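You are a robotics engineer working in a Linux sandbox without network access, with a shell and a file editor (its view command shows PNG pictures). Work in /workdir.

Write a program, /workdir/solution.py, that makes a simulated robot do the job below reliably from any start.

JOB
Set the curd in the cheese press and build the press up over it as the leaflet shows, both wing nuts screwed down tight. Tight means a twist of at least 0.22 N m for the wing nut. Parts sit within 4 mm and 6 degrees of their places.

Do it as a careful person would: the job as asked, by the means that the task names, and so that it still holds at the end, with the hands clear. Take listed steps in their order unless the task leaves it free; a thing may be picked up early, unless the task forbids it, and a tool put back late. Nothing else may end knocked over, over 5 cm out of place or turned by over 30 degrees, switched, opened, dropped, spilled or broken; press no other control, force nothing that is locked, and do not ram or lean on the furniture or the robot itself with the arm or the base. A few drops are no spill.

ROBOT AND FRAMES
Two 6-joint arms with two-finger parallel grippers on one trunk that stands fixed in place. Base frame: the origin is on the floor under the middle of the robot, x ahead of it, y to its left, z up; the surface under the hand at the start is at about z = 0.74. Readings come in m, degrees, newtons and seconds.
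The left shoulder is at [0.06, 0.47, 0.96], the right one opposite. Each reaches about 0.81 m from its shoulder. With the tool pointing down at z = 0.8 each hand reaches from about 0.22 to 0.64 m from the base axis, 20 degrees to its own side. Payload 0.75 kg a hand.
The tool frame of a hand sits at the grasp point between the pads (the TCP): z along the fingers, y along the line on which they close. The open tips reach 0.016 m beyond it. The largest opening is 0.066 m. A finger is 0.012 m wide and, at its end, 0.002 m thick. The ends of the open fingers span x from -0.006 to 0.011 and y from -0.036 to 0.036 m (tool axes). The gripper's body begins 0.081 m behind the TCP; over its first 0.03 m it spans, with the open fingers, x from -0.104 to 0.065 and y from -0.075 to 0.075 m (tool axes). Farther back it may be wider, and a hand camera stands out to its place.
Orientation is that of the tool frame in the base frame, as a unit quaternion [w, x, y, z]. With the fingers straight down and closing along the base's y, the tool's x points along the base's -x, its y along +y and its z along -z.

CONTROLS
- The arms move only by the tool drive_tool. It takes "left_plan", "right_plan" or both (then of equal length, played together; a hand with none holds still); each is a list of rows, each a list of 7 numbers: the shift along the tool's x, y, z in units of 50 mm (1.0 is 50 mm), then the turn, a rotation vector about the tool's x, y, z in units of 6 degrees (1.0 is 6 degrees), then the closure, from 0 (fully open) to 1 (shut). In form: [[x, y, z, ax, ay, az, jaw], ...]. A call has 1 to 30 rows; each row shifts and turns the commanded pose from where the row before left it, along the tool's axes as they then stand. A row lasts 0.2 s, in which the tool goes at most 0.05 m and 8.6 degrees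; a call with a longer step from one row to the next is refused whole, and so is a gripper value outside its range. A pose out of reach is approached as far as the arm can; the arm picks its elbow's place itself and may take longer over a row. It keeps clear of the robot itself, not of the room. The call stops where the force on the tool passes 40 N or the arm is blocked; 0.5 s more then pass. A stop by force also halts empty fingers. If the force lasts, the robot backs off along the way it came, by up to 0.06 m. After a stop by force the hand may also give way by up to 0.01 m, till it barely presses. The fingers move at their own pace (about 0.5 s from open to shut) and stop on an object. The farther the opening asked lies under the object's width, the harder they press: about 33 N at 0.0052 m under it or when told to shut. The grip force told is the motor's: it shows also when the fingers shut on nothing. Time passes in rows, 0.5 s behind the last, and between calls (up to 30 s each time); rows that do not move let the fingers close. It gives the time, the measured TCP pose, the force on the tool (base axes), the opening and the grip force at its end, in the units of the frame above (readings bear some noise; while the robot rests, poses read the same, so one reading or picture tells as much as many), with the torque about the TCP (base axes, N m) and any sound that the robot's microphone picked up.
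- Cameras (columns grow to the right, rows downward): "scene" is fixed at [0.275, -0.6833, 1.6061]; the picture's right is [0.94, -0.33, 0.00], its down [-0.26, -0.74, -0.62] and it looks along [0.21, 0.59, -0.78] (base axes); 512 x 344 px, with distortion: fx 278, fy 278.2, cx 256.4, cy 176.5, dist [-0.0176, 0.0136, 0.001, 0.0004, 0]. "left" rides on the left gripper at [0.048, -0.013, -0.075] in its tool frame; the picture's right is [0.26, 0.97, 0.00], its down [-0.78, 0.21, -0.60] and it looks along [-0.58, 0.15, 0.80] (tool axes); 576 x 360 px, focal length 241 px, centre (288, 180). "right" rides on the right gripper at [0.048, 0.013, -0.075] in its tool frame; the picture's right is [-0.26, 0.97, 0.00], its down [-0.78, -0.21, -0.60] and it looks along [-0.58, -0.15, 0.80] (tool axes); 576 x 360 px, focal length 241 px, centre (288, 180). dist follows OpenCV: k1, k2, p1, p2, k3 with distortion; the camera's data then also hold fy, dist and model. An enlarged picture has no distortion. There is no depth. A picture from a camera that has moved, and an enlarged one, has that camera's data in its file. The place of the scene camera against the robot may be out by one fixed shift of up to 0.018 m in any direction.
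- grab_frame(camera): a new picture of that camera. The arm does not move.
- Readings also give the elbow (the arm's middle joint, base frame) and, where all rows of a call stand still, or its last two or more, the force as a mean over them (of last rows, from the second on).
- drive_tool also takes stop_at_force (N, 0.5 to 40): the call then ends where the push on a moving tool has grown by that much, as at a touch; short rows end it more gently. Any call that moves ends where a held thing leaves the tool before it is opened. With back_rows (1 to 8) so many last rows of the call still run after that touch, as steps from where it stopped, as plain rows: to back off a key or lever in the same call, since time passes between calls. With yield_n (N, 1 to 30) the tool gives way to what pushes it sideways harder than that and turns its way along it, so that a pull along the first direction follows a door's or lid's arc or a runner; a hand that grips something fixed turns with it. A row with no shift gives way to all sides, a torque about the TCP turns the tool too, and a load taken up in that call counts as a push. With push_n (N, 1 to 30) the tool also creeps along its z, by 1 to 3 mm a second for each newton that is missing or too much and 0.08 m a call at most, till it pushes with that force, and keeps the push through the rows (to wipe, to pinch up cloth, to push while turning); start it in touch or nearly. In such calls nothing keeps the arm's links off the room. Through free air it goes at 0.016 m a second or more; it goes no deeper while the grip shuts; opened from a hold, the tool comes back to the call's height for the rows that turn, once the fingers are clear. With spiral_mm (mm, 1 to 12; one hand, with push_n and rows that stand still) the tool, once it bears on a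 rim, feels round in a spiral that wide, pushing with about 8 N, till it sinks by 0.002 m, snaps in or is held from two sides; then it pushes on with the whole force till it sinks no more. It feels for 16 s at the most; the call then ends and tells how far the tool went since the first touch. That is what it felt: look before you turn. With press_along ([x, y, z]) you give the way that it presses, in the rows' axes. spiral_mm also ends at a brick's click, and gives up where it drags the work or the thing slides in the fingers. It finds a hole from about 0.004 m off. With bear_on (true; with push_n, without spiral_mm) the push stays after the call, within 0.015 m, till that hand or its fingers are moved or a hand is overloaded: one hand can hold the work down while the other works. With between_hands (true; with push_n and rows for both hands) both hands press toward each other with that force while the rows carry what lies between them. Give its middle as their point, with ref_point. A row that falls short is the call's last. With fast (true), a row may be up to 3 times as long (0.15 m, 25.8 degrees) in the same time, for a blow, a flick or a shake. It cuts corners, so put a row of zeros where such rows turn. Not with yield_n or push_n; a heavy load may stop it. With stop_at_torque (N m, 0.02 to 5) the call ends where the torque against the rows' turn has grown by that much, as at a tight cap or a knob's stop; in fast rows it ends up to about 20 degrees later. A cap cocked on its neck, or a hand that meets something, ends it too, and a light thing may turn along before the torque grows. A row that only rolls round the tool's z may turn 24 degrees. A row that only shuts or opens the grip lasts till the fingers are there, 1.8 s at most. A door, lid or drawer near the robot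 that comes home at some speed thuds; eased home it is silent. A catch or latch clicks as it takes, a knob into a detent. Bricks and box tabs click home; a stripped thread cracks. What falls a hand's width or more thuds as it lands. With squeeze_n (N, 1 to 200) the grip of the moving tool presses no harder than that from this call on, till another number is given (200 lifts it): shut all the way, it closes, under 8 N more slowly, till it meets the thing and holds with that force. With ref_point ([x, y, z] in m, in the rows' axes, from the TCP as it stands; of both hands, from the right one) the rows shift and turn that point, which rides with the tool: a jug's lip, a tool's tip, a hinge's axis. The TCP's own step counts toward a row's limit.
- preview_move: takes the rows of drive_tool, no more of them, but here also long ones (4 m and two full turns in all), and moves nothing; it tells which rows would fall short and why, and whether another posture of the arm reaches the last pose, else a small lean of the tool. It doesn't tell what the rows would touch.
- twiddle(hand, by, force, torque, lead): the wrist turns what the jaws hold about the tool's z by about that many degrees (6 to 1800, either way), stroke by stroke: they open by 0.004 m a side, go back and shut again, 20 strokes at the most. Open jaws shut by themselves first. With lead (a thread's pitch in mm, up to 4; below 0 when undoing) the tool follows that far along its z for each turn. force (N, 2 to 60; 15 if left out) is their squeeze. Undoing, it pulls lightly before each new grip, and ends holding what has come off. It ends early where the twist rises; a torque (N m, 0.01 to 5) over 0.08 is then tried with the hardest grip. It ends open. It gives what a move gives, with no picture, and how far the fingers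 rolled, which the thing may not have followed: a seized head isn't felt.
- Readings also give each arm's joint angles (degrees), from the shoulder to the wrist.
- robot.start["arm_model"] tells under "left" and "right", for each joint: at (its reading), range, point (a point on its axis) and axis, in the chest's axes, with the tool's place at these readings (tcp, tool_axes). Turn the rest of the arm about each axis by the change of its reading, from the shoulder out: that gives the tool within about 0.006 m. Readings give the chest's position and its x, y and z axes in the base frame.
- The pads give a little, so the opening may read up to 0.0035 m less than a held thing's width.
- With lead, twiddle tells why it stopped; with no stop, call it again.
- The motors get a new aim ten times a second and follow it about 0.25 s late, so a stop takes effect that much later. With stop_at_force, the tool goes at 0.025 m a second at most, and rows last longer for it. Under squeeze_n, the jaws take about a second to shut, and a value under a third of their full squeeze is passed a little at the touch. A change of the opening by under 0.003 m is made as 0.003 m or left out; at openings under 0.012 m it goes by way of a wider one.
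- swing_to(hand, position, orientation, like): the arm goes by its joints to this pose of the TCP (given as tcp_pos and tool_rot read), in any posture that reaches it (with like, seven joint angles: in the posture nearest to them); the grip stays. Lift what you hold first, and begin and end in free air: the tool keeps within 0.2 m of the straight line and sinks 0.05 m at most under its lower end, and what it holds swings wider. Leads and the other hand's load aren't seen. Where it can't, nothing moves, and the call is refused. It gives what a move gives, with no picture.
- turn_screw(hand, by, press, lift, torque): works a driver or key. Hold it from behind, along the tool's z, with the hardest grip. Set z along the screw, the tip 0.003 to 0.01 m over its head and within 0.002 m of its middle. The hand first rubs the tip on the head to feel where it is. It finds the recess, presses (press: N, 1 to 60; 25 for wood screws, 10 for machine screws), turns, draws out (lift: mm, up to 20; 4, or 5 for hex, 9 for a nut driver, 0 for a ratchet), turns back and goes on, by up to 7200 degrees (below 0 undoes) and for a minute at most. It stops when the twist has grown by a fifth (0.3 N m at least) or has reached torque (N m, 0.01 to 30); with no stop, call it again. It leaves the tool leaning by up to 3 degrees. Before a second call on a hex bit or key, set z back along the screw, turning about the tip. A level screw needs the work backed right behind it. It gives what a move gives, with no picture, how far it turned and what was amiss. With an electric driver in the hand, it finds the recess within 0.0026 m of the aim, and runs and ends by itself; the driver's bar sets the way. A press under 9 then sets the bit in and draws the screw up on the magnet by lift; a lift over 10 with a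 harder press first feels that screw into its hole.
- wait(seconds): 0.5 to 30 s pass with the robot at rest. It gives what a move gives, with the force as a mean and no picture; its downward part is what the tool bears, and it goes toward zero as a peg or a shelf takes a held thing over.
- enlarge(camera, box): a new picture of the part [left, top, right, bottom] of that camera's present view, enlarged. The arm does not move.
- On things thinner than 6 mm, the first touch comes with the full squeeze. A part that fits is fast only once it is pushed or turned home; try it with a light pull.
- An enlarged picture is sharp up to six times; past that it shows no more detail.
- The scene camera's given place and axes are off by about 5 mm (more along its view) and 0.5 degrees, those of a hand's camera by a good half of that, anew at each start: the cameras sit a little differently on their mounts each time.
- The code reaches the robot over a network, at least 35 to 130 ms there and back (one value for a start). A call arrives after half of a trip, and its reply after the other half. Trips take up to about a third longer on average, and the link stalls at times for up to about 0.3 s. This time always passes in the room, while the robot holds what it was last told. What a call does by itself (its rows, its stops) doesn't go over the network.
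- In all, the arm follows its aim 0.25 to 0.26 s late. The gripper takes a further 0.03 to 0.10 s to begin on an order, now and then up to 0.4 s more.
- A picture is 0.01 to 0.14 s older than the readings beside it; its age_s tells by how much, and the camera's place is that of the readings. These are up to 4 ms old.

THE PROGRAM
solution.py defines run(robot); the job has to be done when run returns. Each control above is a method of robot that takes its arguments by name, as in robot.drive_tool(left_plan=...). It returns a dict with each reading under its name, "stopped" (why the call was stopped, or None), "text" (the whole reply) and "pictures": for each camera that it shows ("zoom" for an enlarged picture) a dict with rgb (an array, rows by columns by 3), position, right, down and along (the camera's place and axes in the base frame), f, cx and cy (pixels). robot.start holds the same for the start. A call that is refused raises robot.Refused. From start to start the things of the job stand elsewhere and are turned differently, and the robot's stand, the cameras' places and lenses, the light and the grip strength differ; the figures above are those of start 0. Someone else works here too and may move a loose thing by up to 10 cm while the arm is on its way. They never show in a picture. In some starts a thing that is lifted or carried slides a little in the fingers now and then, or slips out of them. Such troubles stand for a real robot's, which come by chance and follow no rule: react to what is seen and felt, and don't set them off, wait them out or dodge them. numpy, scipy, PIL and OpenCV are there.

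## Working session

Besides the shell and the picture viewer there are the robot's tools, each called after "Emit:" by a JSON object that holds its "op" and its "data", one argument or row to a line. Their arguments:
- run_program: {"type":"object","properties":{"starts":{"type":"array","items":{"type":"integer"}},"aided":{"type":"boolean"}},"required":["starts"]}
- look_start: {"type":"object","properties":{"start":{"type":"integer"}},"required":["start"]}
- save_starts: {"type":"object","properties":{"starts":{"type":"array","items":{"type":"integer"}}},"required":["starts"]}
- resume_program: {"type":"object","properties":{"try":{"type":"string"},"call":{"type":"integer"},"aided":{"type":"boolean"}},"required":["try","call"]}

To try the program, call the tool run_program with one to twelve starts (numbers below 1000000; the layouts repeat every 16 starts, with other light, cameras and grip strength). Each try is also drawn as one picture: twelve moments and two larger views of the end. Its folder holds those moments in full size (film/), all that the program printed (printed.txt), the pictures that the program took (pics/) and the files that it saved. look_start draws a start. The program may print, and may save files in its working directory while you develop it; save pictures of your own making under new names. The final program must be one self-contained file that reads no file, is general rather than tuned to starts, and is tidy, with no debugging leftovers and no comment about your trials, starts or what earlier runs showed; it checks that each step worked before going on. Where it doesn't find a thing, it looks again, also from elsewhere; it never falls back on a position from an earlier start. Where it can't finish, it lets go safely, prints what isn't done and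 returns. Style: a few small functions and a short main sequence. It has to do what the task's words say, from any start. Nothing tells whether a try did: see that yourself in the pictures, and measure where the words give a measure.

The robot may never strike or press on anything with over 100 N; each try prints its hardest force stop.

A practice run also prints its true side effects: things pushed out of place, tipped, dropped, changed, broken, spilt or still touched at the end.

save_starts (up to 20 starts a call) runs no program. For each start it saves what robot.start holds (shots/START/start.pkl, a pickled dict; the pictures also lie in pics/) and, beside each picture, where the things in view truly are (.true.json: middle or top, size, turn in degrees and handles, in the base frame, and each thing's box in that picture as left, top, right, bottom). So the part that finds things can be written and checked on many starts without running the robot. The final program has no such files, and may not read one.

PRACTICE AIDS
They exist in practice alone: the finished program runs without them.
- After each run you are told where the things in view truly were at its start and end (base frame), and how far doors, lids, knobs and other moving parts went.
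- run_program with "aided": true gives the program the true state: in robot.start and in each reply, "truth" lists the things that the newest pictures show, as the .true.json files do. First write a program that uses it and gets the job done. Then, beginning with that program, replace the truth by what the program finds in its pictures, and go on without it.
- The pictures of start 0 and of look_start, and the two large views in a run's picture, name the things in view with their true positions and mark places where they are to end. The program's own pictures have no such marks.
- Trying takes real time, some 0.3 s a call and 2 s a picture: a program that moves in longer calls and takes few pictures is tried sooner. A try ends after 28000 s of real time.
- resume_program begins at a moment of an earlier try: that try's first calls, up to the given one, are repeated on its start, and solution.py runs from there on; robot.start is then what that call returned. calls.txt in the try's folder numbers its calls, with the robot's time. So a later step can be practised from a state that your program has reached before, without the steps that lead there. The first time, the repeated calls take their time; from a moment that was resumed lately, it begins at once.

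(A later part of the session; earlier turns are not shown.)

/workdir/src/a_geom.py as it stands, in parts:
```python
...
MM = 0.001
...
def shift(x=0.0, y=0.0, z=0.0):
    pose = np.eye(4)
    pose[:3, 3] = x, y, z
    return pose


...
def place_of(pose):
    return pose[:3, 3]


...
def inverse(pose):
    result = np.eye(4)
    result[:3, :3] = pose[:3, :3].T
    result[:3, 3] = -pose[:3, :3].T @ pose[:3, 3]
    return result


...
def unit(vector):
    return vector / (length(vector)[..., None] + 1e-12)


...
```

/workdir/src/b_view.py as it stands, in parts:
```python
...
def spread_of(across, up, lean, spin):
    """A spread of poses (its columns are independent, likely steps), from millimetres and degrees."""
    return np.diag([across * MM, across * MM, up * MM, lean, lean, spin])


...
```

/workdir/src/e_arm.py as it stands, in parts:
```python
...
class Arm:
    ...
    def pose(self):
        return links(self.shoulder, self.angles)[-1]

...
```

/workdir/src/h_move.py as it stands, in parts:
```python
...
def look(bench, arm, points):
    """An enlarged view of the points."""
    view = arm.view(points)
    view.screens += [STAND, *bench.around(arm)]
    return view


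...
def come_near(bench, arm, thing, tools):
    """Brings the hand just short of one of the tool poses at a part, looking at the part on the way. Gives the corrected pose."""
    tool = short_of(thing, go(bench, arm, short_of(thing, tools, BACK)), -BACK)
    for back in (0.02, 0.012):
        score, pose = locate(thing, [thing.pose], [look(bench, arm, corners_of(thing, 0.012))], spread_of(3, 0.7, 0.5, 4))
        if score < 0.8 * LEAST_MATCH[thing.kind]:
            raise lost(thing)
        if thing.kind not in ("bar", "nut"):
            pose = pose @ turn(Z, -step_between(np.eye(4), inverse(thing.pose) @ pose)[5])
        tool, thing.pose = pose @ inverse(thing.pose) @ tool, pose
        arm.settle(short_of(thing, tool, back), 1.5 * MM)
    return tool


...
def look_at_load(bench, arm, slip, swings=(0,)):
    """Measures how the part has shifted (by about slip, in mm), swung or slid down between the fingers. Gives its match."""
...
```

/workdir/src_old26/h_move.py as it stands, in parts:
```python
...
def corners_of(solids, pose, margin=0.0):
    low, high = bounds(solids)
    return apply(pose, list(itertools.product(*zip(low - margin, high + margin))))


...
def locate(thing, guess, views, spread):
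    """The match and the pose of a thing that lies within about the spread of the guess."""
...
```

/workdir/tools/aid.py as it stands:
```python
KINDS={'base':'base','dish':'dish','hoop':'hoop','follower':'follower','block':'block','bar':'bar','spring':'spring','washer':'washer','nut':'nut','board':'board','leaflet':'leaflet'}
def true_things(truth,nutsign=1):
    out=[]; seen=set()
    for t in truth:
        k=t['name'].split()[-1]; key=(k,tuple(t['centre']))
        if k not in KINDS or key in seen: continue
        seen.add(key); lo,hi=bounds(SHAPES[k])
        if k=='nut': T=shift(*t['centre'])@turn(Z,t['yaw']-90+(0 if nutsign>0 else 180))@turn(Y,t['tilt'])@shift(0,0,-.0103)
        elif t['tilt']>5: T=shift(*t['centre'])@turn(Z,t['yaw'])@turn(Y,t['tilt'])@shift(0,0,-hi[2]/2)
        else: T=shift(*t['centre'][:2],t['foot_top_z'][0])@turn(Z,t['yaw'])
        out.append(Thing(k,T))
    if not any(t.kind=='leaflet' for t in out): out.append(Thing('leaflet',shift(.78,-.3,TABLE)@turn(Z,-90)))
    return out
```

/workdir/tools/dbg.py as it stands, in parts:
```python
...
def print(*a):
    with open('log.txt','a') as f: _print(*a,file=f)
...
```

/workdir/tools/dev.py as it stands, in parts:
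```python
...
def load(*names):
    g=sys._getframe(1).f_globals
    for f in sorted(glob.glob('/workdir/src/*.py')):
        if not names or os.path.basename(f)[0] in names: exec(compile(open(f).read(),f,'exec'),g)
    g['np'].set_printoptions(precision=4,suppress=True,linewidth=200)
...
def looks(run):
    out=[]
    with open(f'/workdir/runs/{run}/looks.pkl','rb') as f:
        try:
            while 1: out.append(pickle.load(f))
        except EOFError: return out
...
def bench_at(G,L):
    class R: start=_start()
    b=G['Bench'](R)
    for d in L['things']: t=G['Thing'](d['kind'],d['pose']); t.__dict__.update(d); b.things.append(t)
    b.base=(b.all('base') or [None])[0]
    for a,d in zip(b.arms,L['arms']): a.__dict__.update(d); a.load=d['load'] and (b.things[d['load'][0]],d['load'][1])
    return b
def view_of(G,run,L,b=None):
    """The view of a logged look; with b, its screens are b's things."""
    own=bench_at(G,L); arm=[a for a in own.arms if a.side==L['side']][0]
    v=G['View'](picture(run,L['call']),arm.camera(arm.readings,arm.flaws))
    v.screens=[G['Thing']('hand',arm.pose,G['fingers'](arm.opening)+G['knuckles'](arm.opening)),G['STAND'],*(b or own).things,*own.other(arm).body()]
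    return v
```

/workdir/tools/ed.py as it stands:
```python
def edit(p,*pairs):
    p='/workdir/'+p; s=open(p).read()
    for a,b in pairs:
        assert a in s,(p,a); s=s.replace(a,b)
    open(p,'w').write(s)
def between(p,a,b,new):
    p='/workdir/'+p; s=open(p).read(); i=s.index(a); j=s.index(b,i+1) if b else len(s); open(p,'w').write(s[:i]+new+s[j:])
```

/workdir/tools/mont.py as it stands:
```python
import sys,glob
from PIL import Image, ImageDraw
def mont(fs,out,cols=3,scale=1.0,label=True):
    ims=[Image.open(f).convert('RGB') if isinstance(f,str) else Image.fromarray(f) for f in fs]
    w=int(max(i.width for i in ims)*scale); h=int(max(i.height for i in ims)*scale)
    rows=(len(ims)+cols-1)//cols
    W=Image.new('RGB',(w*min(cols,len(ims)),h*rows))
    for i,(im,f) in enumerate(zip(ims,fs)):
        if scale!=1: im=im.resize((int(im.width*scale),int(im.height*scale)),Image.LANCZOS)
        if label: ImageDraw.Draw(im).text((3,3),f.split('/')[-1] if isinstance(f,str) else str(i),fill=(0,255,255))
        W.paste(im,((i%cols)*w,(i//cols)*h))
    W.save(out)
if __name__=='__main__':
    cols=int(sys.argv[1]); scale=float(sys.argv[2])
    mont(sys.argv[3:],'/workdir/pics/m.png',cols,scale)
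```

View /workdir/pics/m.png

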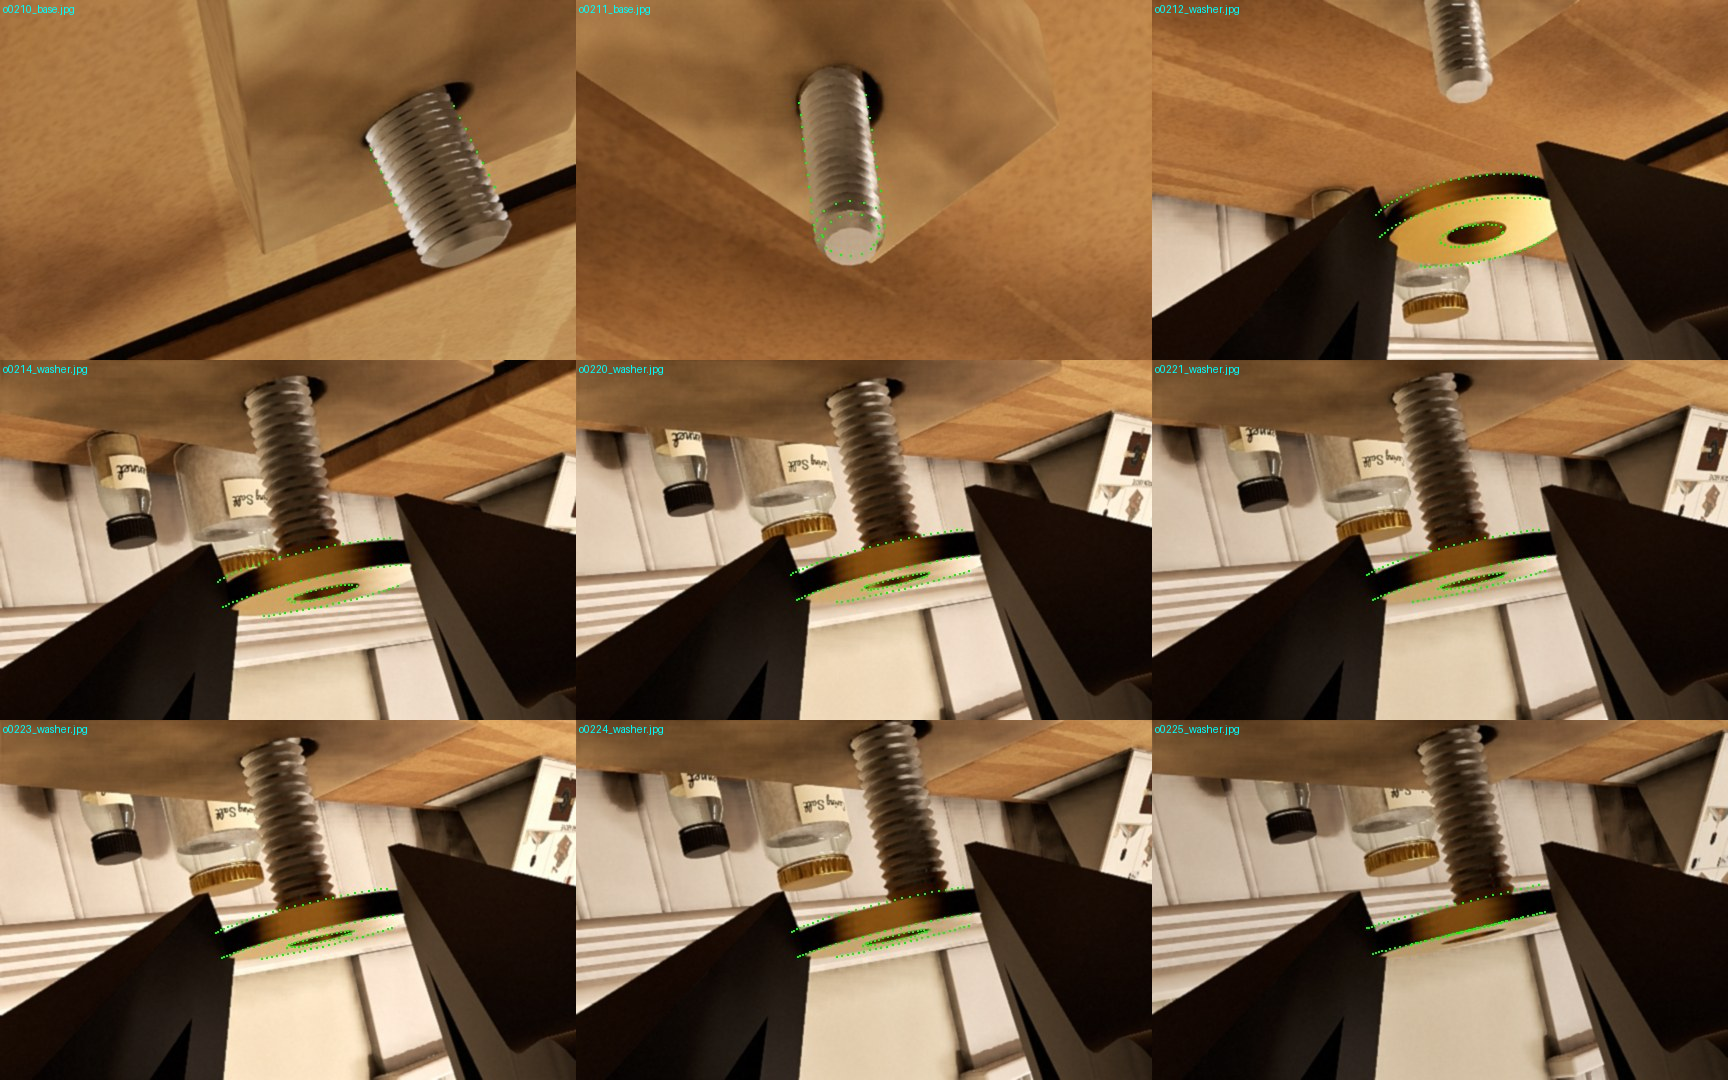

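```bash
cd /workdir/tools; cat > t35.py <<'E'
from dev import *
load()
np.set_printoptions(precision=1,suppress=True)
for run in sys.argv[1:]:
    Ls=[L for L in looks(run) if 'look_at_load' in L['by'] and 'seat' not in L['by']]
    for L in Ls:
        b=bench_at(globals(),L); arm=[a for a in b.arms if a.side==L['side']][0]; t=arm.load[0]
        if t.kind not in('washer','nut'): continue
        v=view_of(globals(),run,L,b); P0=t.pose.copy(); load0=arm.load
        globals()['look']=lambda *a:v
        first='carry' in L['by']
        s=look_at_load(b,arm,*((1.5,(0,-10,10)) if first else (1,))); P1=t.pose.copy()
        ray=unit(place_of(P1)-v.eye); out=[]
        for d in (-4,-2,2,4):
            t.pose=shift(*ray*d*MM)@P1; arm.load=(t,inverse(arm.pose)@t.pose); s2=look_at_load(b,arm,0.7); out.append('%.2f %+.1f'%(s2,place_of(t.pose-P1)@ray*1e3))
        print(run,L['call'],t.kind,'first' if first else 'again','%.2f'%s,arm.pose[:3,:3].T@place_of(P1-P0)*1e3,'|',' | '.join(out),flush=True)
E
export OMP_NUM_THREADS=1; (timeout 400 python3 t35.py 046_start68 046_start64 046_start72 044_start60 044_start61 > /tmp/a.txt 2>&1 &  timeout 400 python3 t35.py 046_start66 046_start74 044_start62 044_start23 044_start44 > /tmp/b.txt 2>&1; wait); cat /tmp/a.txt /tmp/b.txt
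```

```text
046_start68 729 washer first 0.51 [-1.2  0.  -0.5] | 0.45 -4.0 | 0.49 -2.0 | 0.58 +2.0 | 0.64 +4.0
046_start68 735 washer again 0.59 [-0.   0.1  0.1] | 0.47 -4.0 | 0.53 -2.0 | 0.64 +2.0 | 0.70 +4.0
046_start68 787 washer first 0.59 [-0.3  0.  -0.1] | 0.60 -3.2 | 0.63 -1.2 | 0.74 +2.1 | 0.78 +4.1
046_start64 610 washer first 0.81 [-0.3 -0.  -0.7] | 0.80 -3.9 | 0.82 -2.1 | 0.78 +1.9 | 0.65 +4.0
046_start64 616 washer again 0.81 [ 0.1 -0.  -0.2] | 0.79 -3.9 | 0.79 -2.0 | 0.79 +1.9 | 0.66 +4.0
046_start64 664 washer first 0.62 [ 0.  -0.  -1.1] | 0.64 -2.4 | 0.65 -1.9 | 0.57 +1.9 | 0.47 +3.8
046_start64 670 washer again 0.73 [ 0.1  0.  -0.2] | 0.71 -2.3 | 0.73 -1.8 | 0.68 +1.8 | 0.57 +3.8
046_start64 696 nut first 0.13 [0. 0. 0.] | 0.02 -4.0 | 0.00 -2.0 | 0.00 +2.0 | 0.00 +4.0
046_start64 746 nut first 0.63 [-0.2  0.  -0.8] | 0.61 -4.1 | 0.67 -2.1 | 0.54 +1.9 | 0.37 +4.0
046_start64 798 nut first 0.66 [ 0.2  0.1 -0.2] | 0.63 -3.8 | 0.67 -1.9 | 0.59 +1.8 | 0.50 +3.9
046_start64 887 nut first 0.69 [ 1.  -0.1 -0.8] | 0.71 -3.2 | 0.71 -2.0 | 0.63 +2.0 | 0.60 +4.0
046_start64 893 nut again 0.69 [ 0.1  0.  -0.2] | 0.70 -3.0 | 0.73 -1.8 | 0.64 +2.0 | 0.59 +4.0
046_start72 592 washer first 0.86 [ 0.1 -0.  -0.2] | 0.80 -3.9 | 0.85 -1.9 | 0.85 +1.9 | 0.83 +4.0
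046_start72 598 washer again 0.87 [ 0.1 -0.  -0.1] | 0.79 -3.9 | 0.86 -1.9 | 0.86 +1.9 | 0.84 +4.0
046_start72 626 washer first 0.68 [ 0.2 -0.  -0.4] | 0.67 -2.6 | 0.69 -1.9 | 0.62 +1.9 | 0.57 +3.9
046_start72 632 washer again 0.71 [ 0.1 -0.  -0.2] | 0.68 -2.6 | 0.70 -1.9 | 0.64 +1.9 | 0.60 +3.9
046_start72 660 nut first 0.54 [ 0.6 -0.1 -0.2] | 0.56 -3.9 | 0.54 -2.1 | 0.53 +1.9 | 0.49 +4.0
046_start72 710 nut first 0.62 [-0.8 -0.1 -1.6] | 0.59 -3.8 | 0.67 -2.2 | 0.55 +1.9 | 0.47 +3.7
046_start72 716 nut again 0.64 [ 0.1  0.  -0.3] | 0.59 -3.8 | 0.67 -2.0 | 0.58 +1.7 | 0.49 +3.8
046_start72 746 nut first 0.72 [ 0.7 -0.2 -1.3] | 0.68 -3.3 | 0.76 -1.9 | 0.64 +2.0 | 0.60 +4.0
046_start72 752 nut again 0.73 [ 0.1  0.  -0.2] | 0.69 -3.9 | 0.77 -1.9 | 0.65 +2.0 | 0.60 +4.0
044_start60 695 washer first 0.84 [0.2 0.  0.1] | 0.74 -3.9 | 0.82 -1.9 | 0.84 +1.9 | 0.80 +4.0
044_start60 701 washer again 0.86 [-0.  0.  0.] | 0.74 -4.0 | 0.84 -1.9 | 0.84 +1.9 | 0.82 +3.9
044_start60 743 washer first 0.80 [ 0.2 -0.  -0.3] | 0.78 -1.0 | 0.80 -0.5 | 0.75 +1.7 | 0.67 +3.7
044_start60 769 washer first 0.78 [-0.8 -0.1 -0.4] | 0.76 -0.9 | 0.77 -1.8 | 0.74 +1.8 | 0.65 +3.8
044_start60 775 washer again 0.80 [-0. -0.  0.] | 0.77 -0.9 | 0.78 -1.8 | 0.76 +1.8 | 0.67 +3.8
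044_start60 804 nut first 0.68 [-0.4 -0.   0.1] | 0.52 -4.0 | 0.65 -1.9 | 0.59 +1.9 | 0.51 +4.0
044_start60 810 nut again 0.63 [ 0.1 -0.  -0.2] | 0.45 -4.2 | 0.62 -2.1 | 0.61 +1.9 | 0.52 +3.9
044_start60 839 nut first 0.64 [ 0.6  0.1 -0.7] | 0.63 -2.8 | 0.67 -1.7 | 0.57 +1.9 | 0.47 +3.7
044_start60 845 nut again 0.67 [ 0.2 -0.  -0.1] | 0.57 -3.6 | 0.67 -1.7 | 0.59 +1.9 | 0.48 +3.8
044_start61 686 washer first 0.85 [0.9 0.  0.2] | 0.75 -3.9 | 0.84 -1.9 | 0.83 +1.9 | 0.78 +3.9
044_start61 692 washer again 0.85 [ 0.   0.  -0.1] | 0.75 -3.9 | 0.83 -1.9 | 0.82 +1.9 | 0.77 +3.9
044_start61 720 washer first 0.68 [-0.5 -0.  -1.5] | 0.65 -2.3 | 0.66 -1.9 | 0.60 +1.8 | 0.49 +3.8
044_start61 726 washer again 0.71 [ 0.1 -0.  -0.3] | 0.68 -2.3 | 0.71 -1.8 | 0.65 +1.8 | 0.53 +3.8
044_start61 755 nut first 0.68 [ 0.3 -0.  -0.6] | 0.67 -3.8 | 0.69 -1.9 | 0.57 +2.0 | 0.46 +4.2
044_start61 761 nut again 0.66 [ 0.1  0.1 -0.2] | 0.64 -3.8 | 0.63 -2.0 | 0.57 +2.0 | 0.44 +4.1
044_start61 811 nut first 0.52 [ 0.2 -0.2 -1.5] | 0.68 -2.2 | 0.58 -1.4 | 0.50 +1.2 | 0.43 +3.7
044_start61 817 nut again 0.52 [-0.   0.1 -0.1] | 0.56 -2.8 | 0.55 -1.3 | 0.46 +1.3 | 0.37 +3.7
046_start66 735 washer first 0.82 [ 0.3 -0.1 -0.4] | 0.76 -3.9 | 0.82 -1.9 | 0.81 +1.9 | 0.73 +3.9
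046_start66 741 washer again 0.84 [ 0.1 -0.  -0.1] | 0.76 -3.9 | 0.83 -1.9 | 0.81 +1.9 | 0.78 +3.9
046_start66 775 washer first 0.68 [ 0.6 -0.2 -0.7] | 0.66 -2.7 | 0.69 -1.9 | 0.65 +1.9 | 0.57 +4.0
046_start66 781 washer again 0.69 [ 0.1  0.  -0.2] | 0.66 -2.6 | 0.70 -1.9 | 0.65 +1.9 | 0.59 +4.0
046_start66 809 nut first 0.70 [ 1.6 -0.2 -0.9] | 0.55 -3.2 | 0.72 -1.5 | 0.69 +1.9 | 0.64 +3.8
046_start66 815 nut again 0.73 [ 0.1 -0.1 -0.3] | 0.58 -3.5 | 0.75 -1.2 | 0.69 +2.1 | 0.63 +3.9
046_start66 845 nut first 0.57 [-0.4  0.2 -0.2] | 0.54 -3.9 | 0.55 -1.9 | 0.61 +1.9 | 0.53 +3.9
046_start66 938 nut first 0.51 [ 0.1 -0.2 -1.4] | 0.53 -3.5 | 0.54 -1.8 | 0.46 +1.6 | 0.39 +3.7
046_start66 944 nut again 0.54 [ 0.1 -0.  -0.1] | 0.52 -2.5 | 0.51 -1.8 | 0.45 +2.1 | 0.39 +3.8
046_start74 676 washer first 0.80 [-0.3 -0.  -0.7] | 0.76 -3.9 | 0.80 -1.9 | 0.79 +1.9 | 0.76 +3.9
046_start74 682 washer again 0.81 [ 0.1  0.  -0.1] | 0.77 -3.9 | 0.81 -1.9 | 0.82 +1.9 | 0.79 +3.9
046_start74 711 washer first 0.76 [ 0.2 -0.1 -1.1] | 0.76 -1.1 | 0.76 -1.8 | 0.72 +1.8 | 0.61 +3.8
046_start74 717 washer again 0.80 [ 0.1 -0.  -0.2] | 0.76 -2.3 | 0.80 -1.7 | 0.73 +1.8 | 0.62 +3.8
046_start74 773 washer first 0.82 [-0.9  0.  -0.2] | 0.75 -2.8 | 0.79 -1.9 | 0.83 +1.9 | 0.81 +3.9
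046_start74 779 washer again 0.80 [-0.   0.   0.1] | 0.72 -3.9 | 0.77 -1.9 | 0.82 +1.9 | 0.80 +3.9
046_start74 811 nut first 0.52 [ 0.2 -0.1 -1.1] | 0.55 -2.8 | 0.60 -1.9 | 0.43 +1.8 | 0.41 +3.7
046_start74 834 nut first 0.56 [ 0.5  0.  -1.1] | 0.52 -4.0 | 0.62 -2.0 | 0.49 +2.1 | 0.44 +4.2
046_start74 840 nut again 0.62 [ 0.1 -0.  -0.3] | 0.49 -3.9 | 0.60 -2.1 | 0.52 +2.0 | 0.45 +4.1
046_start74 885 nut first 0.49 [-1.2 -0.1 -1.1] | 0.55 -4.0 | 0.55 -2.0 | 0.44 +1.9 | 0.37 +4.2
046_start74 891 nut again 0.48 [ 0.2 -0.1 -0. ] | 0.56 -4.2 | 0.54 -2.0 | 0.43 +2.1 | 0.38 +4.2
044_start62 742 washer first 0.84 [ 0.1  0.1 -0.1] | 0.81 -1.0 | 0.84 -0.5 | 0.80 +1.8 | 0.72 +3.8
044_start62 789 washer first 0.74 [2.2 0.  0.4] | 0.75 -2.6 | 0.77 -2.0 | 0.70 +1.8 | 0.55 +4.0
044_start62 795 washer again 0.77 [ 0.2  0.  -0.3] | 0.75 -2.4 | 0.77 -1.9 | 0.71 +1.8 | 0.58 +4.0
044_start62 826 washer first 0.86 [-0.1  0.1  0.4] | 0.75 -4.0 | 0.83 -1.9 | 0.86 +1.9 | 0.87 +3.9
044_start62 832 washer again 0.87 [-0.1  0.1  0.1] | 0.78 -3.9 | 0.84 -1.9 | 0.87 +1.9 | 0.87 +3.9
044_start62 841 washer first 0.85 [ 0.1 -0.  -0. ] | 0.78 -3.9 | 0.84 -1.9 | 0.85 +1.9 | 0.83 +4.0
044_start62 870 washer first 0.83 [-0.3  0.1  0.3] | 0.81 -0.9 | 0.83 -0.4 | 0.81 +1.8 | 0.73 +3.8
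044_start62 895 washer first 0.73 [ 0.2 -0.  -0.8] | 0.74 -2.4 | 0.76 -1.9 | 0.68 +1.9 | 0.56 +3.9
044_start62 901 washer again 0.75 [ 0.1 -0.  -0.2] | 0.73 -2.4 | 0.77 -1.8 | 0.72 +1.9 | 0.60 +4.0
044_start62 930 nut first 0.47 [ 1.6 -0.1 -0. ] | 0.36 -3.1 | 0.48 -1.7 | 0.42 +1.5 | 0.43 +3.6
044_start62 936 nut again 0.51 [-0. -0.  0.] | 0.50 -3.1 | 0.51 -1.7 | 0.43 +1.7 | 0.44 +3.7
044_start62 968 nut first 0.68 [-0.   0.2 -0.7] | 0.42 -4.0 | 0.61 -2.1 | 0.54 +1.5 | 0.43 +3.4
044_start62 974 nut again 0.67 [ 0.1  0.  -0.1] | 0.43 -3.9 | 0.61 -2.0 | 0.61 +1.3 | 0.45 +3.4
044_start23 612 washer first 0.79 [ 0.1 -0.   0. ] | 0.70 -2.4 | 0.78 -0.5 | 0.79 +1.8 | 0.68 +3.9
044_start23 637 washer first 0.75 [-0.4 -0.1  0. ] | 0.72 -0.9 | 0.75 -0.4 | 0.71 +1.8 | 0.62 +3.8
044_start23 643 washer again 0.76 [ 0. -0.  0.] | 0.73 -1.0 | 0.76 -0.4 | 0.73 +1.8 | 0.61 +3.8
044_start23 669 washer first 0.73 [0.5 0.  0.2] | 0.66 -2.9 | 0.70 -1.9 | 0.72 +1.9 | 0.67 +4.0
044_start23 675 washer again 0.74 [0.1 0.  0.1] | 0.64 -2.9 | 0.74 -0.9 | 0.72 +1.9 | 0.67 +4.0
044_start23 703 nut first 0.53 [ 0.6 -0.1 -0.4] | 0.61 -3.7 | 0.65 -2.0 | 0.45 +2.0 | 0.34 +3.9
044_start23 755 nut first 0.50 [-0.1 -0.1 -0.5] | 0.47 -4.2 | 0.51 -2.1 | 0.45 +2.0 | 0.41 +4.1
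044_start23 761 nut again 0.46 [ 0.4 -0.1  0.5] | 0.55 -4.1 | 0.56 -2.1 | 0.43 +2.1 | 0.37 +3.8
044_start23 817 nut first 0.62 [-0.8  0.2 -0.5] | 0.61 -2.7 | 0.63 -2.0 | 0.55 +2.1 | 0.49 +4.1
044_start23 823 nut again 0.64 [ 0.1  0.1 -0.1] | 0.62 -2.8 | 0.64 -2.0 | 0.56 +2.1 | 0.53 +4.2
044_start44 733 washer first 0.82 [-0.4  0.  -0.2] | 0.75 -4.0 | 0.83 -1.9 | 0.82 +1.9 | 0.79 +4.0
044_start44 739 washer again 0.82 [ 0.  0. -0.] | 0.76 -4.0 | 0.81 -2.0 | 0.81 +1.9 | 0.79 +4.0
044_start44 770 washer first 0.86 [-0.   0.   0.1] | 0.79 -4.0 | 0.86 -1.9 | 0.85 +1.9 | 0.85 +3.9
044_start44 776 washer again 0.83 [ 0. -0.  0.] | 0.75 -4.0 | 0.82 -1.9 | 0.81 +1.9 | 0.81 +3.9
044_start44 806 nut first 0.67 [ 0.2  0.1 -0.5] | 0.50 -3.9 | 0.60 -1.9 | 0.59 +1.9 | 0.48 +3.1
044_start44 812 nut again 0.64 [ 0.1  0.  -0.1] | 0.46 -3.3 | 0.57 -2.0 | 0.64 +1.9 | 0.53 +4.1
044_start44 841 nut first 0.65 [ 0.2  0.2 -0.2] | 0.56 -3.6 | 0.67 -2.0 | 0.63 +1.7 | 0.57 +3.7
044_start44 847 nut again 0.67 [ 0.1  0.1 -0.2] | 0.56 -3.5 | 0.64 -1.7 | 0.63 +1.8 | 0.56 +3.7
```

```bash
cd /workdir; for r in 046_start68 046_start64 046_start72 046_start66 046_start74 044_start60 044_start61 044_start62 044_start23 044_start44; do echo "$r: $(grep -m1 -A1 'board match' runs/$r/log.txt | head -1 | cut -c1-75) || $(grep -m2 'washer match' runs/$r/log.txt | cut -c8-55 | tr '\n' ' ')"; done; cat tools/t7.py | head -80
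```

```text
046_start68:   o2 board match 0.61 step [ 1.54  0.68 -3.51  0.16  0.95 -0.09] call 123 || asher match 0.86 step [ 0.83 -0.33 -3.38  2.36   washer match 0.47 step [ 0.02 -5.06 -0.53  0.06  
046_start64:   o2 board match 0.62 step [-0.05 -0.61 -0.43 -0.07 -0.02 -0.51] call 117 || asher match 0.84 step [ 0.41 -0.02  1.92  0.68   washer match 0.65 step [ 0.03  1.26  0.45  0.18  
046_start72:   o2 board match 0.63 step [ 1.16 -0.45 -0.11 -0.62  0.13 -0.31] call 120 || asher match 0.80 step [ 0.71 -0.   -1.92 -1.31 - washer match 0.83 step [-0.1  -0.74  0.9   0.2   
046_start66:   o2 board match 0.62 step [ 0.16 -0.1  -0.59  0.27 -0.51  0.03] call 118 || asher match 0.80 step [ 0.49  0.16 -2.66 -1.8  - washer match 0.78 step [ 0.06 -0.01  0.46 -0.11  
046_start74:   o2 board match 0.56 step [-0.93 -1.43 -1.48  0.92  1.71 -0.23] call 123 || asher match 0.72 step [-0.86 -0.56 -2.01  0.77   washer match 0.84 step [ 1.62  1.83  0.4  -0.17  
044_start60:   o2 board match 0.61 step [ 0.46 -0.74 -1.3   0.05 -0.03 -0.1 ] call 122 || asher match 0.83 step [ 0.62 -1.27 -3.22  0.69   washer match 0.86 step [-0.42 -1.74  0.09  0.14  
044_start61:   o2 board match 0.64 step [-0.21 -0.53  0.42  0.25  0.78 -0.06] call 122 || asher match 0.87 step [-0.44  0.26  1.62  0.81 - washer match 0.89 step [ 6.59 -0.56  1.41 -0.02  
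044_start62:   o2 board match 0.63 step [ 0.31 -0.08 -1.03  0.01 -0.6  -0.02] call 123 || asher match 0.75 step [ 0.28 -0.14 -1.89 -0.51   washer match 0.83 step [-1.15  0.08 -0.29  0.02  
044_start23:   o2 board match 0.66 step [ 0.48 -0.22 -1.21  0.18 -0.74  0.01] call 121 || asher match 0.82 step [ 0.53  0.1  -2.11  0.68 - washer match 0.80 step [-0.76 -0.24  0.16 -0.01  
044_start44:   o2 board match 0.58 step [ 0.86  1.78 -1.05 -0.09  0.04 -0.44] call 116 || asher match 0.83 step [ 0.55  0.24 -1.94  0.72   washer match 0.85 step [ 0.4  -1.23  0.36  0.18  
# offline planner check: python3 tools/t7.py N...
from fake import *
load(); exec(open('/workdir/tools/aid.py').read())
class V:
    def __init__(s): s.screens=[]; s.camera=np.eye(4)
    def of(s,t): return s
def examine(bench,thing): views_of(bench,thing); return True
Arm.view=lambda s,p=None:V(); locate=lambda thing,guesses,*a,**k:(1,guesses[0])
_take=take; _seat=seat; _find=find_mouth
def take(bench,arm,t,grip):
    global line
    line+='%s%d'%(arm.side[0].upper(),round(180-tilt(grip.pose))); og=arm.grip
    def gr(o,**k): robot.width=grip.width-.001 if o==0 else None; og(o,**k)
    arm.grip=gr
    try: _take(bench,arm,t,grip)
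    finally: del arm.grip
    line+='(e%d) '%arm.angles[2]
def find_mouth(bench,arm,step):
    global line
    m=_find(bench,arm,step); line+='[e%d] '%arm.angles[2]; return m
def check_seat(bench,thing,step):
    views_of(bench,thing,bench.base); thing.pose=at_height(bench,step,step.foot); thing.fitted=True
play=lambda a:np.zeros(6)
def setup(n,move=None):
    global robot
    robot=Fake(n,globals()); bench=Bench(robot); bench.keep_above(TALLEST); withdraw(bench); bench.keep_above(0)
    bench.things=true_things(truth(n)); bench.base=bench.all('base')[0]; bench.base.fitted=True; bench.base.pose=on_table(bench.base.pose)
    return bench
if __name__=='__main__':
  for n in map(int,sys.argv[1:]):
    t0=time.time(); line=f'{n}: '; bench=setup(n)
    line+='far %.3f '%farther_rod(bench.base.pose)
    for step in STEPS:
        c=[t for t in bench.things if t.kind==step.kind and not t.fitted]
        if not c: continue
        line+=step.kind+':'; robot.width=None
        try:
            fit_part(bench,step); p=bench.base.pose; bring_within_reach(bench)
            if p is not bench.base.pose: line+='PULL(%.3f %.3f %.0f) '%(*place_of(bench.base.pose)[:2],heading(bench.base.pose))
        except ZeroDivisionError: pass
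        except Trouble as e:
            line+='X(%s) '%str(e)[-22:]; c[0].fitted=True; c[0].pose=at_height(bench,step,step.foot)
            for t in c: t.lost=False
            for arm in bench.arms: arm.load=None; arm.__dict__.pop('grip',None)
            withdraw(bench)
    for x in(ROD_X,-ROD_X):
        r=spanner_arm(bench.arms,apply(bench.base.pose,np.array([x,0,223])*MM)); line+='span:%s '%(r and (r[0].side[0],r[1]),)
    print(line,robot.calls,robot.rows,round(time.time()-t0),flush=True)
```

```bash
cd /workdir; cp -r src src_old46; python3 - <<'E'
import sys; sys.path.insert(0,'tools')
from ed import edit
edit('src/h_move.py',('''        score, pose = locate(thing, [thing.pose], [look(bench, arm, corners_of(thing, 0.012))], spread_of(3, 0.7, 0.5, 4))
''','''        spread = spread_of(3, 0.7 if thing.kind == "spring" else 2.5, 0.5, 4)
        score, pose = locate(thing, [thing.pose], [look(bench, arm, corners_of(thing, 0.012))], spread)
'''))
E
cat src/c_scan.py | sed -n 1,134p; cat tools/fake.py; grep -E "PLAN|TROUBLE|close nut" runs/046_start64/log.txt | tail -30 | cut -c1-170
```

```text
# ---------------------------------------------------------------- searching the table

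TABLE_TOP = np.array([(0.14, -0.64), (0.78, 0.64)])
WOODEN = ("board", "base", "bar")


class Mosaic:
    """The edges that some views show, laid on level planes over the table."""

    def __init__(self, views, area, pitch):
        self.views, self.pitch, self.layers = views, pitch, {}
        self.area = np.array([np.min(area, 0), np.max(area, 0)])[:, :2]
        self.low, self.size = self.area[0], ((self.area[1] - self.area[0]) / pitch).astype(int)
        self.fields = [self.levelled(view) for view in views]

    def levelled(self, view):
        """The view's edges as they would run on a level plane, and where its screens leave the table in sight."""
        pixels, grain = view.pixels(), view.grain @ [1, 1j]
        normals = np.stack([np.sqrt(grain).real, np.sqrt(grain).imag], -1)
        normals = np.dstack([normals, -(normals * (pixels - view.centre)).sum(-1) / view.focal]) @ view.camera[:2, :3].T
        grain = abs(grain) * (unit(normals) @ [1, 1j]) ** 2
        rays = view.ray(pixels[3::6, 3::6])
        spots = view.eye + rays * (TABLE + 0.03 - view.eye[2]) / np.minimum(rays[..., 2:], -0.1)
        seen = cv2.resize(view.shows(spots, 0).astype(np.float32), view.size)
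        blur = 0.6 * self.pitch * view.focal / np.median(length(spots - view.eye))
        return cv2.GaussianBlur((np.dstack([grain.real, grain.imag, 1 + 0 * seen]) * seen[..., None]).astype(np.float32), (0, 0), blur)

    def layer(self, level):
        """The edges on the plane that lies so many pitches above the table: row after row, twice over."""
        if level not in self.layers:
            plane = np.c_[np.eye(4, 2) * self.pitch, [*self.low, TABLE + level * self.pitch, 1]]
            total = np.zeros((*self.size[::-1], 3), np.float32)
            for view, field in zip(self.views, self.fields):
                lens = np.c_[np.eye(3, 2) * view.focal, [*view.centre, 1]]
                total += cv2.warpPerspective(field, lens @ inverse(view.camera)[:3] @ plane, self.size,
                                             flags=cv2.WARP_INVERSE_MAP + cv2.INTER_LINEAR)
            self.layers[level] = np.tile((total[..., :2] / (total[..., 2:] + 0.3)).reshape(-1, 2).T, 2).copy()
        return self.layers[level]

    def scores(self, kind, stance, height):
        """How well a thing's level edges, as seen from above, suit each spot of a plane at the height."""
        groups = [(((points + (height - TABLE) * Z) / self.pitch).round().astype(int), grains) for points, grains in level_edges(kind, *stance)]
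        return math.prod(self.agreement(*group) for group in groups) ** (1 / len(groups))

    def agreement(self, cells, grains):
        total = np.zeros(self.size.prod(), np.float32)
        for (x, y, level), grain in zip(cells, grains / abs(grains).sum()):
            start = (y * self.size[0] + x) % len(total)
            for edges, share in zip(self.layer(level), (grain.real, grain.imag)):
                cv2.scaleAdd(edges[start:start + len(total)], share, total, total)
        return np.maximum(total, 0).reshape(self.size[::-1])

    def candidates(self, kind, stances, height, count):
        """The likeliest poses of a thing on a plane at the height, each in one of the stances."""
        top, choice = np.zeros(self.size[::-1], np.float32), np.zeros(self.size[::-1], int)
        for index, stance in enumerate(stances):
            scores = self.scores(kind, stance, height)
            choice[scores > top], top = index, np.maximum(scores, top)
        peaks = best([(top[y, x], x, y) for y, x in np.argwhere((top == ndimage.maximum_filter(top, 7)) & (top > 0))], count)
        return [(score, shift(*self.low + self.pitch * np.array([x, y]), height) @ resting(kind, *stances[choice[y, x]]))
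                for score, x, y in peaks]


@functools.cache
def resting(kind, yaw, lean=0, roll=0):
    """A thing's pose on a level plane in a stance: upright, or leaning with its middle over the origin."""
    pose = turn(Z, yaw) @ turn(Y, lean) @ turn(Z, roll) @ shift(*-np.mean(bounds(SHAPES[kind]), axis=0))
    return shift(0, 0, -apply(pose, edge_points(kind))[:, 2].min()) @ pose if lean else turn(Z, yaw)


@functools.cache
def level_edges(kind, *stance):
    """Points on the edges that a thing shows from above, and how they run there. In two groups: lengthwise and across."""
    solids, pose = SHAPES[kind], resting(kind, *stance)
    spacing = max(2 * MM, length(np.subtract(*bounds(solids))) / 25)
    marked = MARKS.get(kind, solids) if tilt(pose) > 45 else solids
    edges = [edge for solid in marked for edge in solid.edges(apply(inverse(pose), 9 * Z), spacing)]
    points, ways = (np.concatenate(part) for part in zip(*edges))
    points, ways = apply(pose, points), ways @ pose[:3, :3].T
    weights = sum(1.0 - hidden(solids, pose, points, Z + 0.4 * side, -0.1 * MM) for side in (X, -X, Y, -Y))
    keep = (weights > 1) & (abs(ways[:, 2]) < 0.7)
    points, grains = points[keep], -weights[keep] * (unit(ways[keep, :2]) @ [1, 1j]) ** 2
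    lengthwise = ((grains * np.conj(grains.sum() + 1e-3)).real > 0) | (marked is not solids)
    return [(points[group], grains[group]) for group in (lengthwise, ~lengthwise) if group.any()]


def stances(kind, odd=False):
    """Families of the stances (yaw, lean, roll) in which a thing may rest: the usual ones, or also those after a fall."""
    yaws = {"base": range(0, 180, 3), "leaflet": range(0, 180, 3), "board": range(0, 360, 3), "bar": range(0, 180, 2),
            "nut": range(0, 180, 15)}.get(kind, [0])
    leans = {"block": [(90, 0)], "spring": [(90, 0)], "nut": [(90, -20), (90, 0), (90, 20), (180, 0)]}.get(kind, [])
    if odd:
        leans = {"dish": [(90, 0)], "bar": [(90, 90)], "spring": [(90, 0), (70, 0), (50, 0)], "washer": [(20, 0), (40, 0)],
                 "nut": [*itertools.product((70, 90, 110, 130), (-44, -22, 0, 22, 44)), (180, 0)]}.get(kind, leans)
    fallen_yaws = {"bar": yaws, "dish": range(0, 360, 5)}.get(kind, range(0, 360, 12))
    return [[(yaw,) for yaw in yaws], *([(yaw, *lean) for yaw in fallen_yaws] for lean in leans)]


def clutter(view):
    """For each pixel: how many clear edges of all directions lie round it, and how much of that ground is free.
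    The screens' edges do not count, and only the broad faces of wooden ones are free."""
    far = view.eye + view.ray(view.pixels()[2::4, 2::4]).reshape(-1, 3)
    taken = screened([thing for thing in view.screens if thing.kind not in WOODEN], far, view.eye, 4 * MM)
    for thing in view.screens:
        for solid in thing.solids if thing.kind in WOODEN else ():
            taken |= hidden([solid], thing.pose, far, view.eye, 2.5 * MM) > hidden([solid], thing.pose, far, view.eye, -3.5 * MM)
    free = cv2.resize(np.float32(~taken).reshape(view.size[1] // 4, -1), view.size)[..., None]
    grain, blur = view.grain * length(view.grain)[..., None] ** 3 * free, 0.008 * view.focal / (view.eye[2] - TABLE)
    busy = cv2.GaussianBlur(length(grain), (0, 0), blur) - length(cv2.GaussianBlur(grain, (0, 0), blur))
    return np.dstack([busy, cv2.GaussianBlur(free, (0, 0), blur)])


def busy_spots(views, things):
    """Places on the table or on the things at which something else seems to lie, with scores: the clearest first."""
    grid = np.array(list(itertools.product(*(np.arange(*ends, 5 * MM) for ends in TABLE_TOP.T), [0])))
    spots = np.concatenate([grid[(gaps(grid[:, None] + (level - MM) * Z, 0, things) < 0) | (level == TABLE)] + (level + 8 * MM) * Z
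                            for level in levels(things, TABLE_TOP)])
    spots, total = spots[(gaps(spots[:, None], 0, things) > 4 * MM) & (spots[:, 0] > 0.222)], 0
    for view in views:
        total += view.shows(spots)[:, None] * sample(clutter(view), view.project(spots))
    scores = total[:, 0] / (total[:, 1] + 0.5)
    while scores.max() > 0:
        spot = spots[scores.argmax()]
        yield scores.max(), spot
        scores[length(spots - spot) < 0.025] = 0


def levels(things, area):
    """The heights of the table and of the wooden things' tops that reach into an area."""
    tops = [apply(thing.pose, solid.corners) for thing in things if thing.kind in WOODEN for solid in thing.solids if isinstance(solid, Block)]
    near = [top for top in tops if (top.max(0)[:2] > area[0]).all() and (top.min(0)[:2] < area[1]).all()]
    return sorted({TABLE, *(round(top[:, 2].max(), 3) for top in near)})
# kinematic stand-in: no physics, no pictures
from dev import *
from lay import truth
class Fake:
    Refused=RuntimeError
    def __init__(s,n,G):
        s.G=G; s.start=pickle.load(open(f'/workdir/shots/{n%16}/start.pkl','rb')); s.r=dict(s.start); s.r['stopped']=None; s.r['text']=''; s.calls=0; s.rows=0; s.width=None; s.T={}
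        for k in('left','right'):
            T=G['shift'](*s.r[k+'_tcp_pos']); T[:3,:3]=G['Rotation'].from_quat(np.roll(s.r[k+'_tool_rot'],-1)).as_matrix(); s.T[k]=T
    def drive_tool(s,left_plan=None,right_plan=None,**k):
        G=s.G; s.calls+=1
        for side,plan in(('left',left_plan),('right',right_plan)):
            if not plan: continue
            assert len(plan)<=30
            for r in plan:
                r=np.array(r,float); s.rows+=1
                assert np.linalg.norm(r[:3])<=1 and (np.linalg.norm(r[3:6])*6<=8.6 or (abs(r[5])<=4 and np.abs(r[3:5]).max()<1e-9)),r
                s.T[side]=s.T[side]@G['shift'](*r[:3]*.05)@G['turn'](r[3:6]*6,1)
            s.r[side+'_tcp_pos']=s.T[side][:3,3]; s.r[side+'_tool_rot']=np.roll(G['Rotation'].from_matrix(s.T[side][:3,:3]).as_quat(),1)
            s.r[side+'_opening']=max(.066*(1-r[6]),s.width or 0)
        return dict(s.r)
PLAN nut [ 236. -100.    8.] tilt 90 yaw -2 right lean 90 [19. -1.  6.] via [ 0.31 -0.35  0.75] call 733
  close nut [ 320. -340.    8.] -> ['nut 1.61 [ 316. -349.    8.] tilt 90 yaw 138'] call 756
PLAN nut [ 353. -306.    8.] tilt 89 yaw 114 right lean 80 [-14.   0.  22.] final call 756
TROUBLE the nut was missed by the fingers call 766 in ['persist', 'fit_part', 'take', 'lost']
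  close nut [ 347. -294.    8.] -> ['nut 1.74 [ 345. -297.   13.] tilt 122 yaw -122'] call 786
PLAN nut [ 345. -297.   13.] tilt 122 yaw -122 right lean 90 [17.  6.  6.] via [ 0.35 -0.3   0.75] call 786
  close nut [ 360. -300.    8.] -> ['nut 1.62 [ 348. -296.    8.] tilt 91 yaw -94'] call 808
PLAN nut [ 348. -296.    8.] tilt 91 yaw -94 right lean 70 [-12.   0.  24.] final call 808
TROUBLE the nut slipped out of the fingers call 818 in ['travel', 'drive', 'send', 'lost']
  close nut [432.  60. 233.] -> ['nut 0.29 [435.  56. 222.] tilt 0 yaw 84'] call 831
  close nut [480.  28.  35.] -> ['nut 1.69 [479.  29.  25.] tilt 0 yaw 25'] call 841
PLAN nut [ 316. -349.    8.] tilt 90 yaw 138 right lean 70 [-12.   0.  24.] final call 841
TROUBLE the nut was missed by the fingers call 854 in ['persist', 'fit_part', 'take', 'lost']
  close nut [ 310. -338.    8.] -> ['nut 1.70 [ 309. -348.    8.] tilt 90 yaw 170'] call 874
PLAN nut [ 309. -348.    8.] tilt 90 yaw 170 right lean 70 [-10.   0.  23.] final call 874
TROUBLE the nut lies where no hand can take it to its place call 911 in ['persist', 'fit_part', 'plan_step', 'lost']
  close nut [480.  29.  35.] -> ['nut 1.59 [478.  30.  25.] tilt 0 yaw 26'] call 929
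TROUBLE the nut lies where no hand can take it to its place call 929 in ['persist', 'fit_part', 'plan_step', 'lost']
  close nut [477.  37.  35.] -> ['nut 1.47 [479.  29.  25.] tilt 0 yaw 26'] call 949
TROUBLE the nut lies where no hand can take it to its place call 949 in ['persist', 'fit_part', 'plan_step', 'lost']
  close nut [479.  29.  35.] -> ['nut 1.87 [479.  29.  25.] tilt 0 yaw 26'] call 969
TROUBLE the nut lies where no hand can take it to its place call 969 in ['persist', 'fit_part', 'plan_step', 'lost']
  close nut [479.  29.  36.] -> ['nut 1.52 [479.  29.  25.] tilt 0 yaw 26'] call 986
TROUBLE the nut lies where no hand can take it to its place call 986 in ['persist', 'fit_part', 'plan_step', 'lost']
  close nut [513.  84.  34.] -> ['nut 1.43 [479.  29.  25.] tilt 0 yaw 26'] call 1005
TROUBLE the nut lies where no hand can take it to its place call 1005 in ['persist', 'fit_part', 'plan_step', 'lost']
  close nut [479.  31.  37.] -> ['nut 1.63 [479.  29.  25.] tilt 0 yaw 26'] call 1022
TROUBLE the nut lies where no hand can take it to its place call 1022 in ['persist', 'fit_part', 'plan_step', 'lost']
  close nut [477.  37.  35.] -> ['nut 1.59 [480.  29.  25.] tilt 0 yaw 25'] call 1042
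TROUBLE the nut lies where no hand can take it to its place call 1042 in ['persist', 'fit_part', 'plan_step', 'lost']
```

```bash
cd /workdir; sed -n '760,768p' runs/046_start64/calls.txt | cut -c1-260; ls runs/046_start64 | grep -v -E "^o[0-9]|^ck" ; for r in runs/04[2346]_start*; do echo "$(basename $r): $(grep -E "^PLAN nut|TROUBLE the nut (was|slip|is not|does|did|cannot)" $r/log.txt | sed -E 's/PLAN nut \[[^]]*\] tilt ([0-9]+) yaw [-0-9]+ (.)[a-z]+ lean ([0-9]+) \[ *([-0-9.]+) +([-0-9.]+) +([-0-9.]+)\] (.).*/t\1\2\3\7(\4,\5,\6)/; s/TROUBLE the nut (was missed|slipped|is not|does not|did not|cannot).* call ([0-9]+).*/<\1 \2>/' | tr '\n' ' ')"; done | fold -w 230
```

```text
760 1420.8 s drive_tool
761 1420.9 s enlarge
762 1422.0 s drive_tool
763 1423.6 s drive_tool
764 1424.8 s drive_tool
765 1426.0 s drive_tool
766 1427.5 s drive_tool
767 1429.1 s drive_tool
768 1433.6 s drive_tool
calls.txt
film
film.png
log.txt
looks.pkl
pics
printed.txt
solution.py
042_start38: t88r80f(-11.,0.,21.) t91r70f(-12.,0.,24.) t90r60f(-11.,0.,26.) t91r40f(11.,0.,22.) 
042_start42: t87r110v(-13.,0.,15.) t90r50f(-7.,0.,26.) t91r90v(18.,4.,6.) t89r90v(17.,-6.,6.) t90r90f(14.,0.,12.) 
042_start43: t89r40f(11.,0.,22.) t89r50f(-7.,0.,26.) 
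042_start46: t88r80f(-11.,0.,21.) t90l80f(15.,0.,14.) t88r80f(12.,0.,14.) 
042_start49: t88r40f(-5.,0.,27.) t90r80f(12.,0.,14.) 
043_start47: 
043_start53: t89r90v(18.,4.,6.) t92r90v(17.,6.,6.) t89r50f(-7.,0.,26.) t89r50f(-7.,0.,26.) 
043_start60: 
043_start61: t91l50f(12.,0.,20.) t73r90v(18.,4.,6.) t90r90v(16.,-8.,6.) t91r60f(14.,0.,20.) <slipped 1016> t88r90v(18.,3.,6.) <is not 1343> 
043_start62: 
043_start73: t89r60f(-9.,0.,25.) t88r70f(15.,0.,17.) <was missed 928> t90r60f(14.,0.,20.) <was missed 958> t91r90v(18.,-4.,6.) t90r70f(15.,0.,17.) 
044_start23: t131r140v(-11.,0.,9.) t92r60f(-11.,0.,26.) <was missed 722> t89r80f(15.,0.,14.) t91r40f(11.,0.,22.) <is not 782> t89r80f(15.,0.,14.) 
044_start44: t89r50f(-7.,0.,26.) t90l90f(12.,0.,12.) 
044_start47: 
044_start60: t93r60f(-9.,0.,25.) t91l80f(12.,0.,14.) 
044_start61: t90l40f(-5.,0.,27.) t71r60f(14.,0.,20.) <is not 780> t89r70f(-12.,0.,24.) 
044_start62: t90r70f(-12.,0.,24.) t88r90f(-12.,0.,19.) 
046_start64: t88r74v(13.,10.,10.) t90r50f(-9.,0.,28.) <was missed 717> t90r90v(19.,-1.,6.) t89r80f(-14.,0.,22.) <was missed 766> t122r90v(17.,6.,6.) t91r70f(-12.,0.,24.) <slipped 818> t90r70f(-12.,0.,24.) <was missed 854> t90r70f(
-10.,0.,23.) 
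046_start66: t87r70f(-10.,0.,23.) t122r90v(17.,6.,6.) t89r40f(-5.,0.,27.) <slipped 864> t89r80f(-14.,0.,22.) <slipped 896> t0r20f(-1.,0.,28.) 
046_start68: 
046_start72: t92r90v(18.,3.,6.) t89r60f(12.,0.,18.) <is not 674> t89r80f(15.,0.,14.) t89r70f(-12.,0.,24.) 
046_start74: t86r110v(-13.,0.,15.) t90r50f(-7.,0.,26.) t91r70f(15.,0.,17.) 
046_start79: 
```

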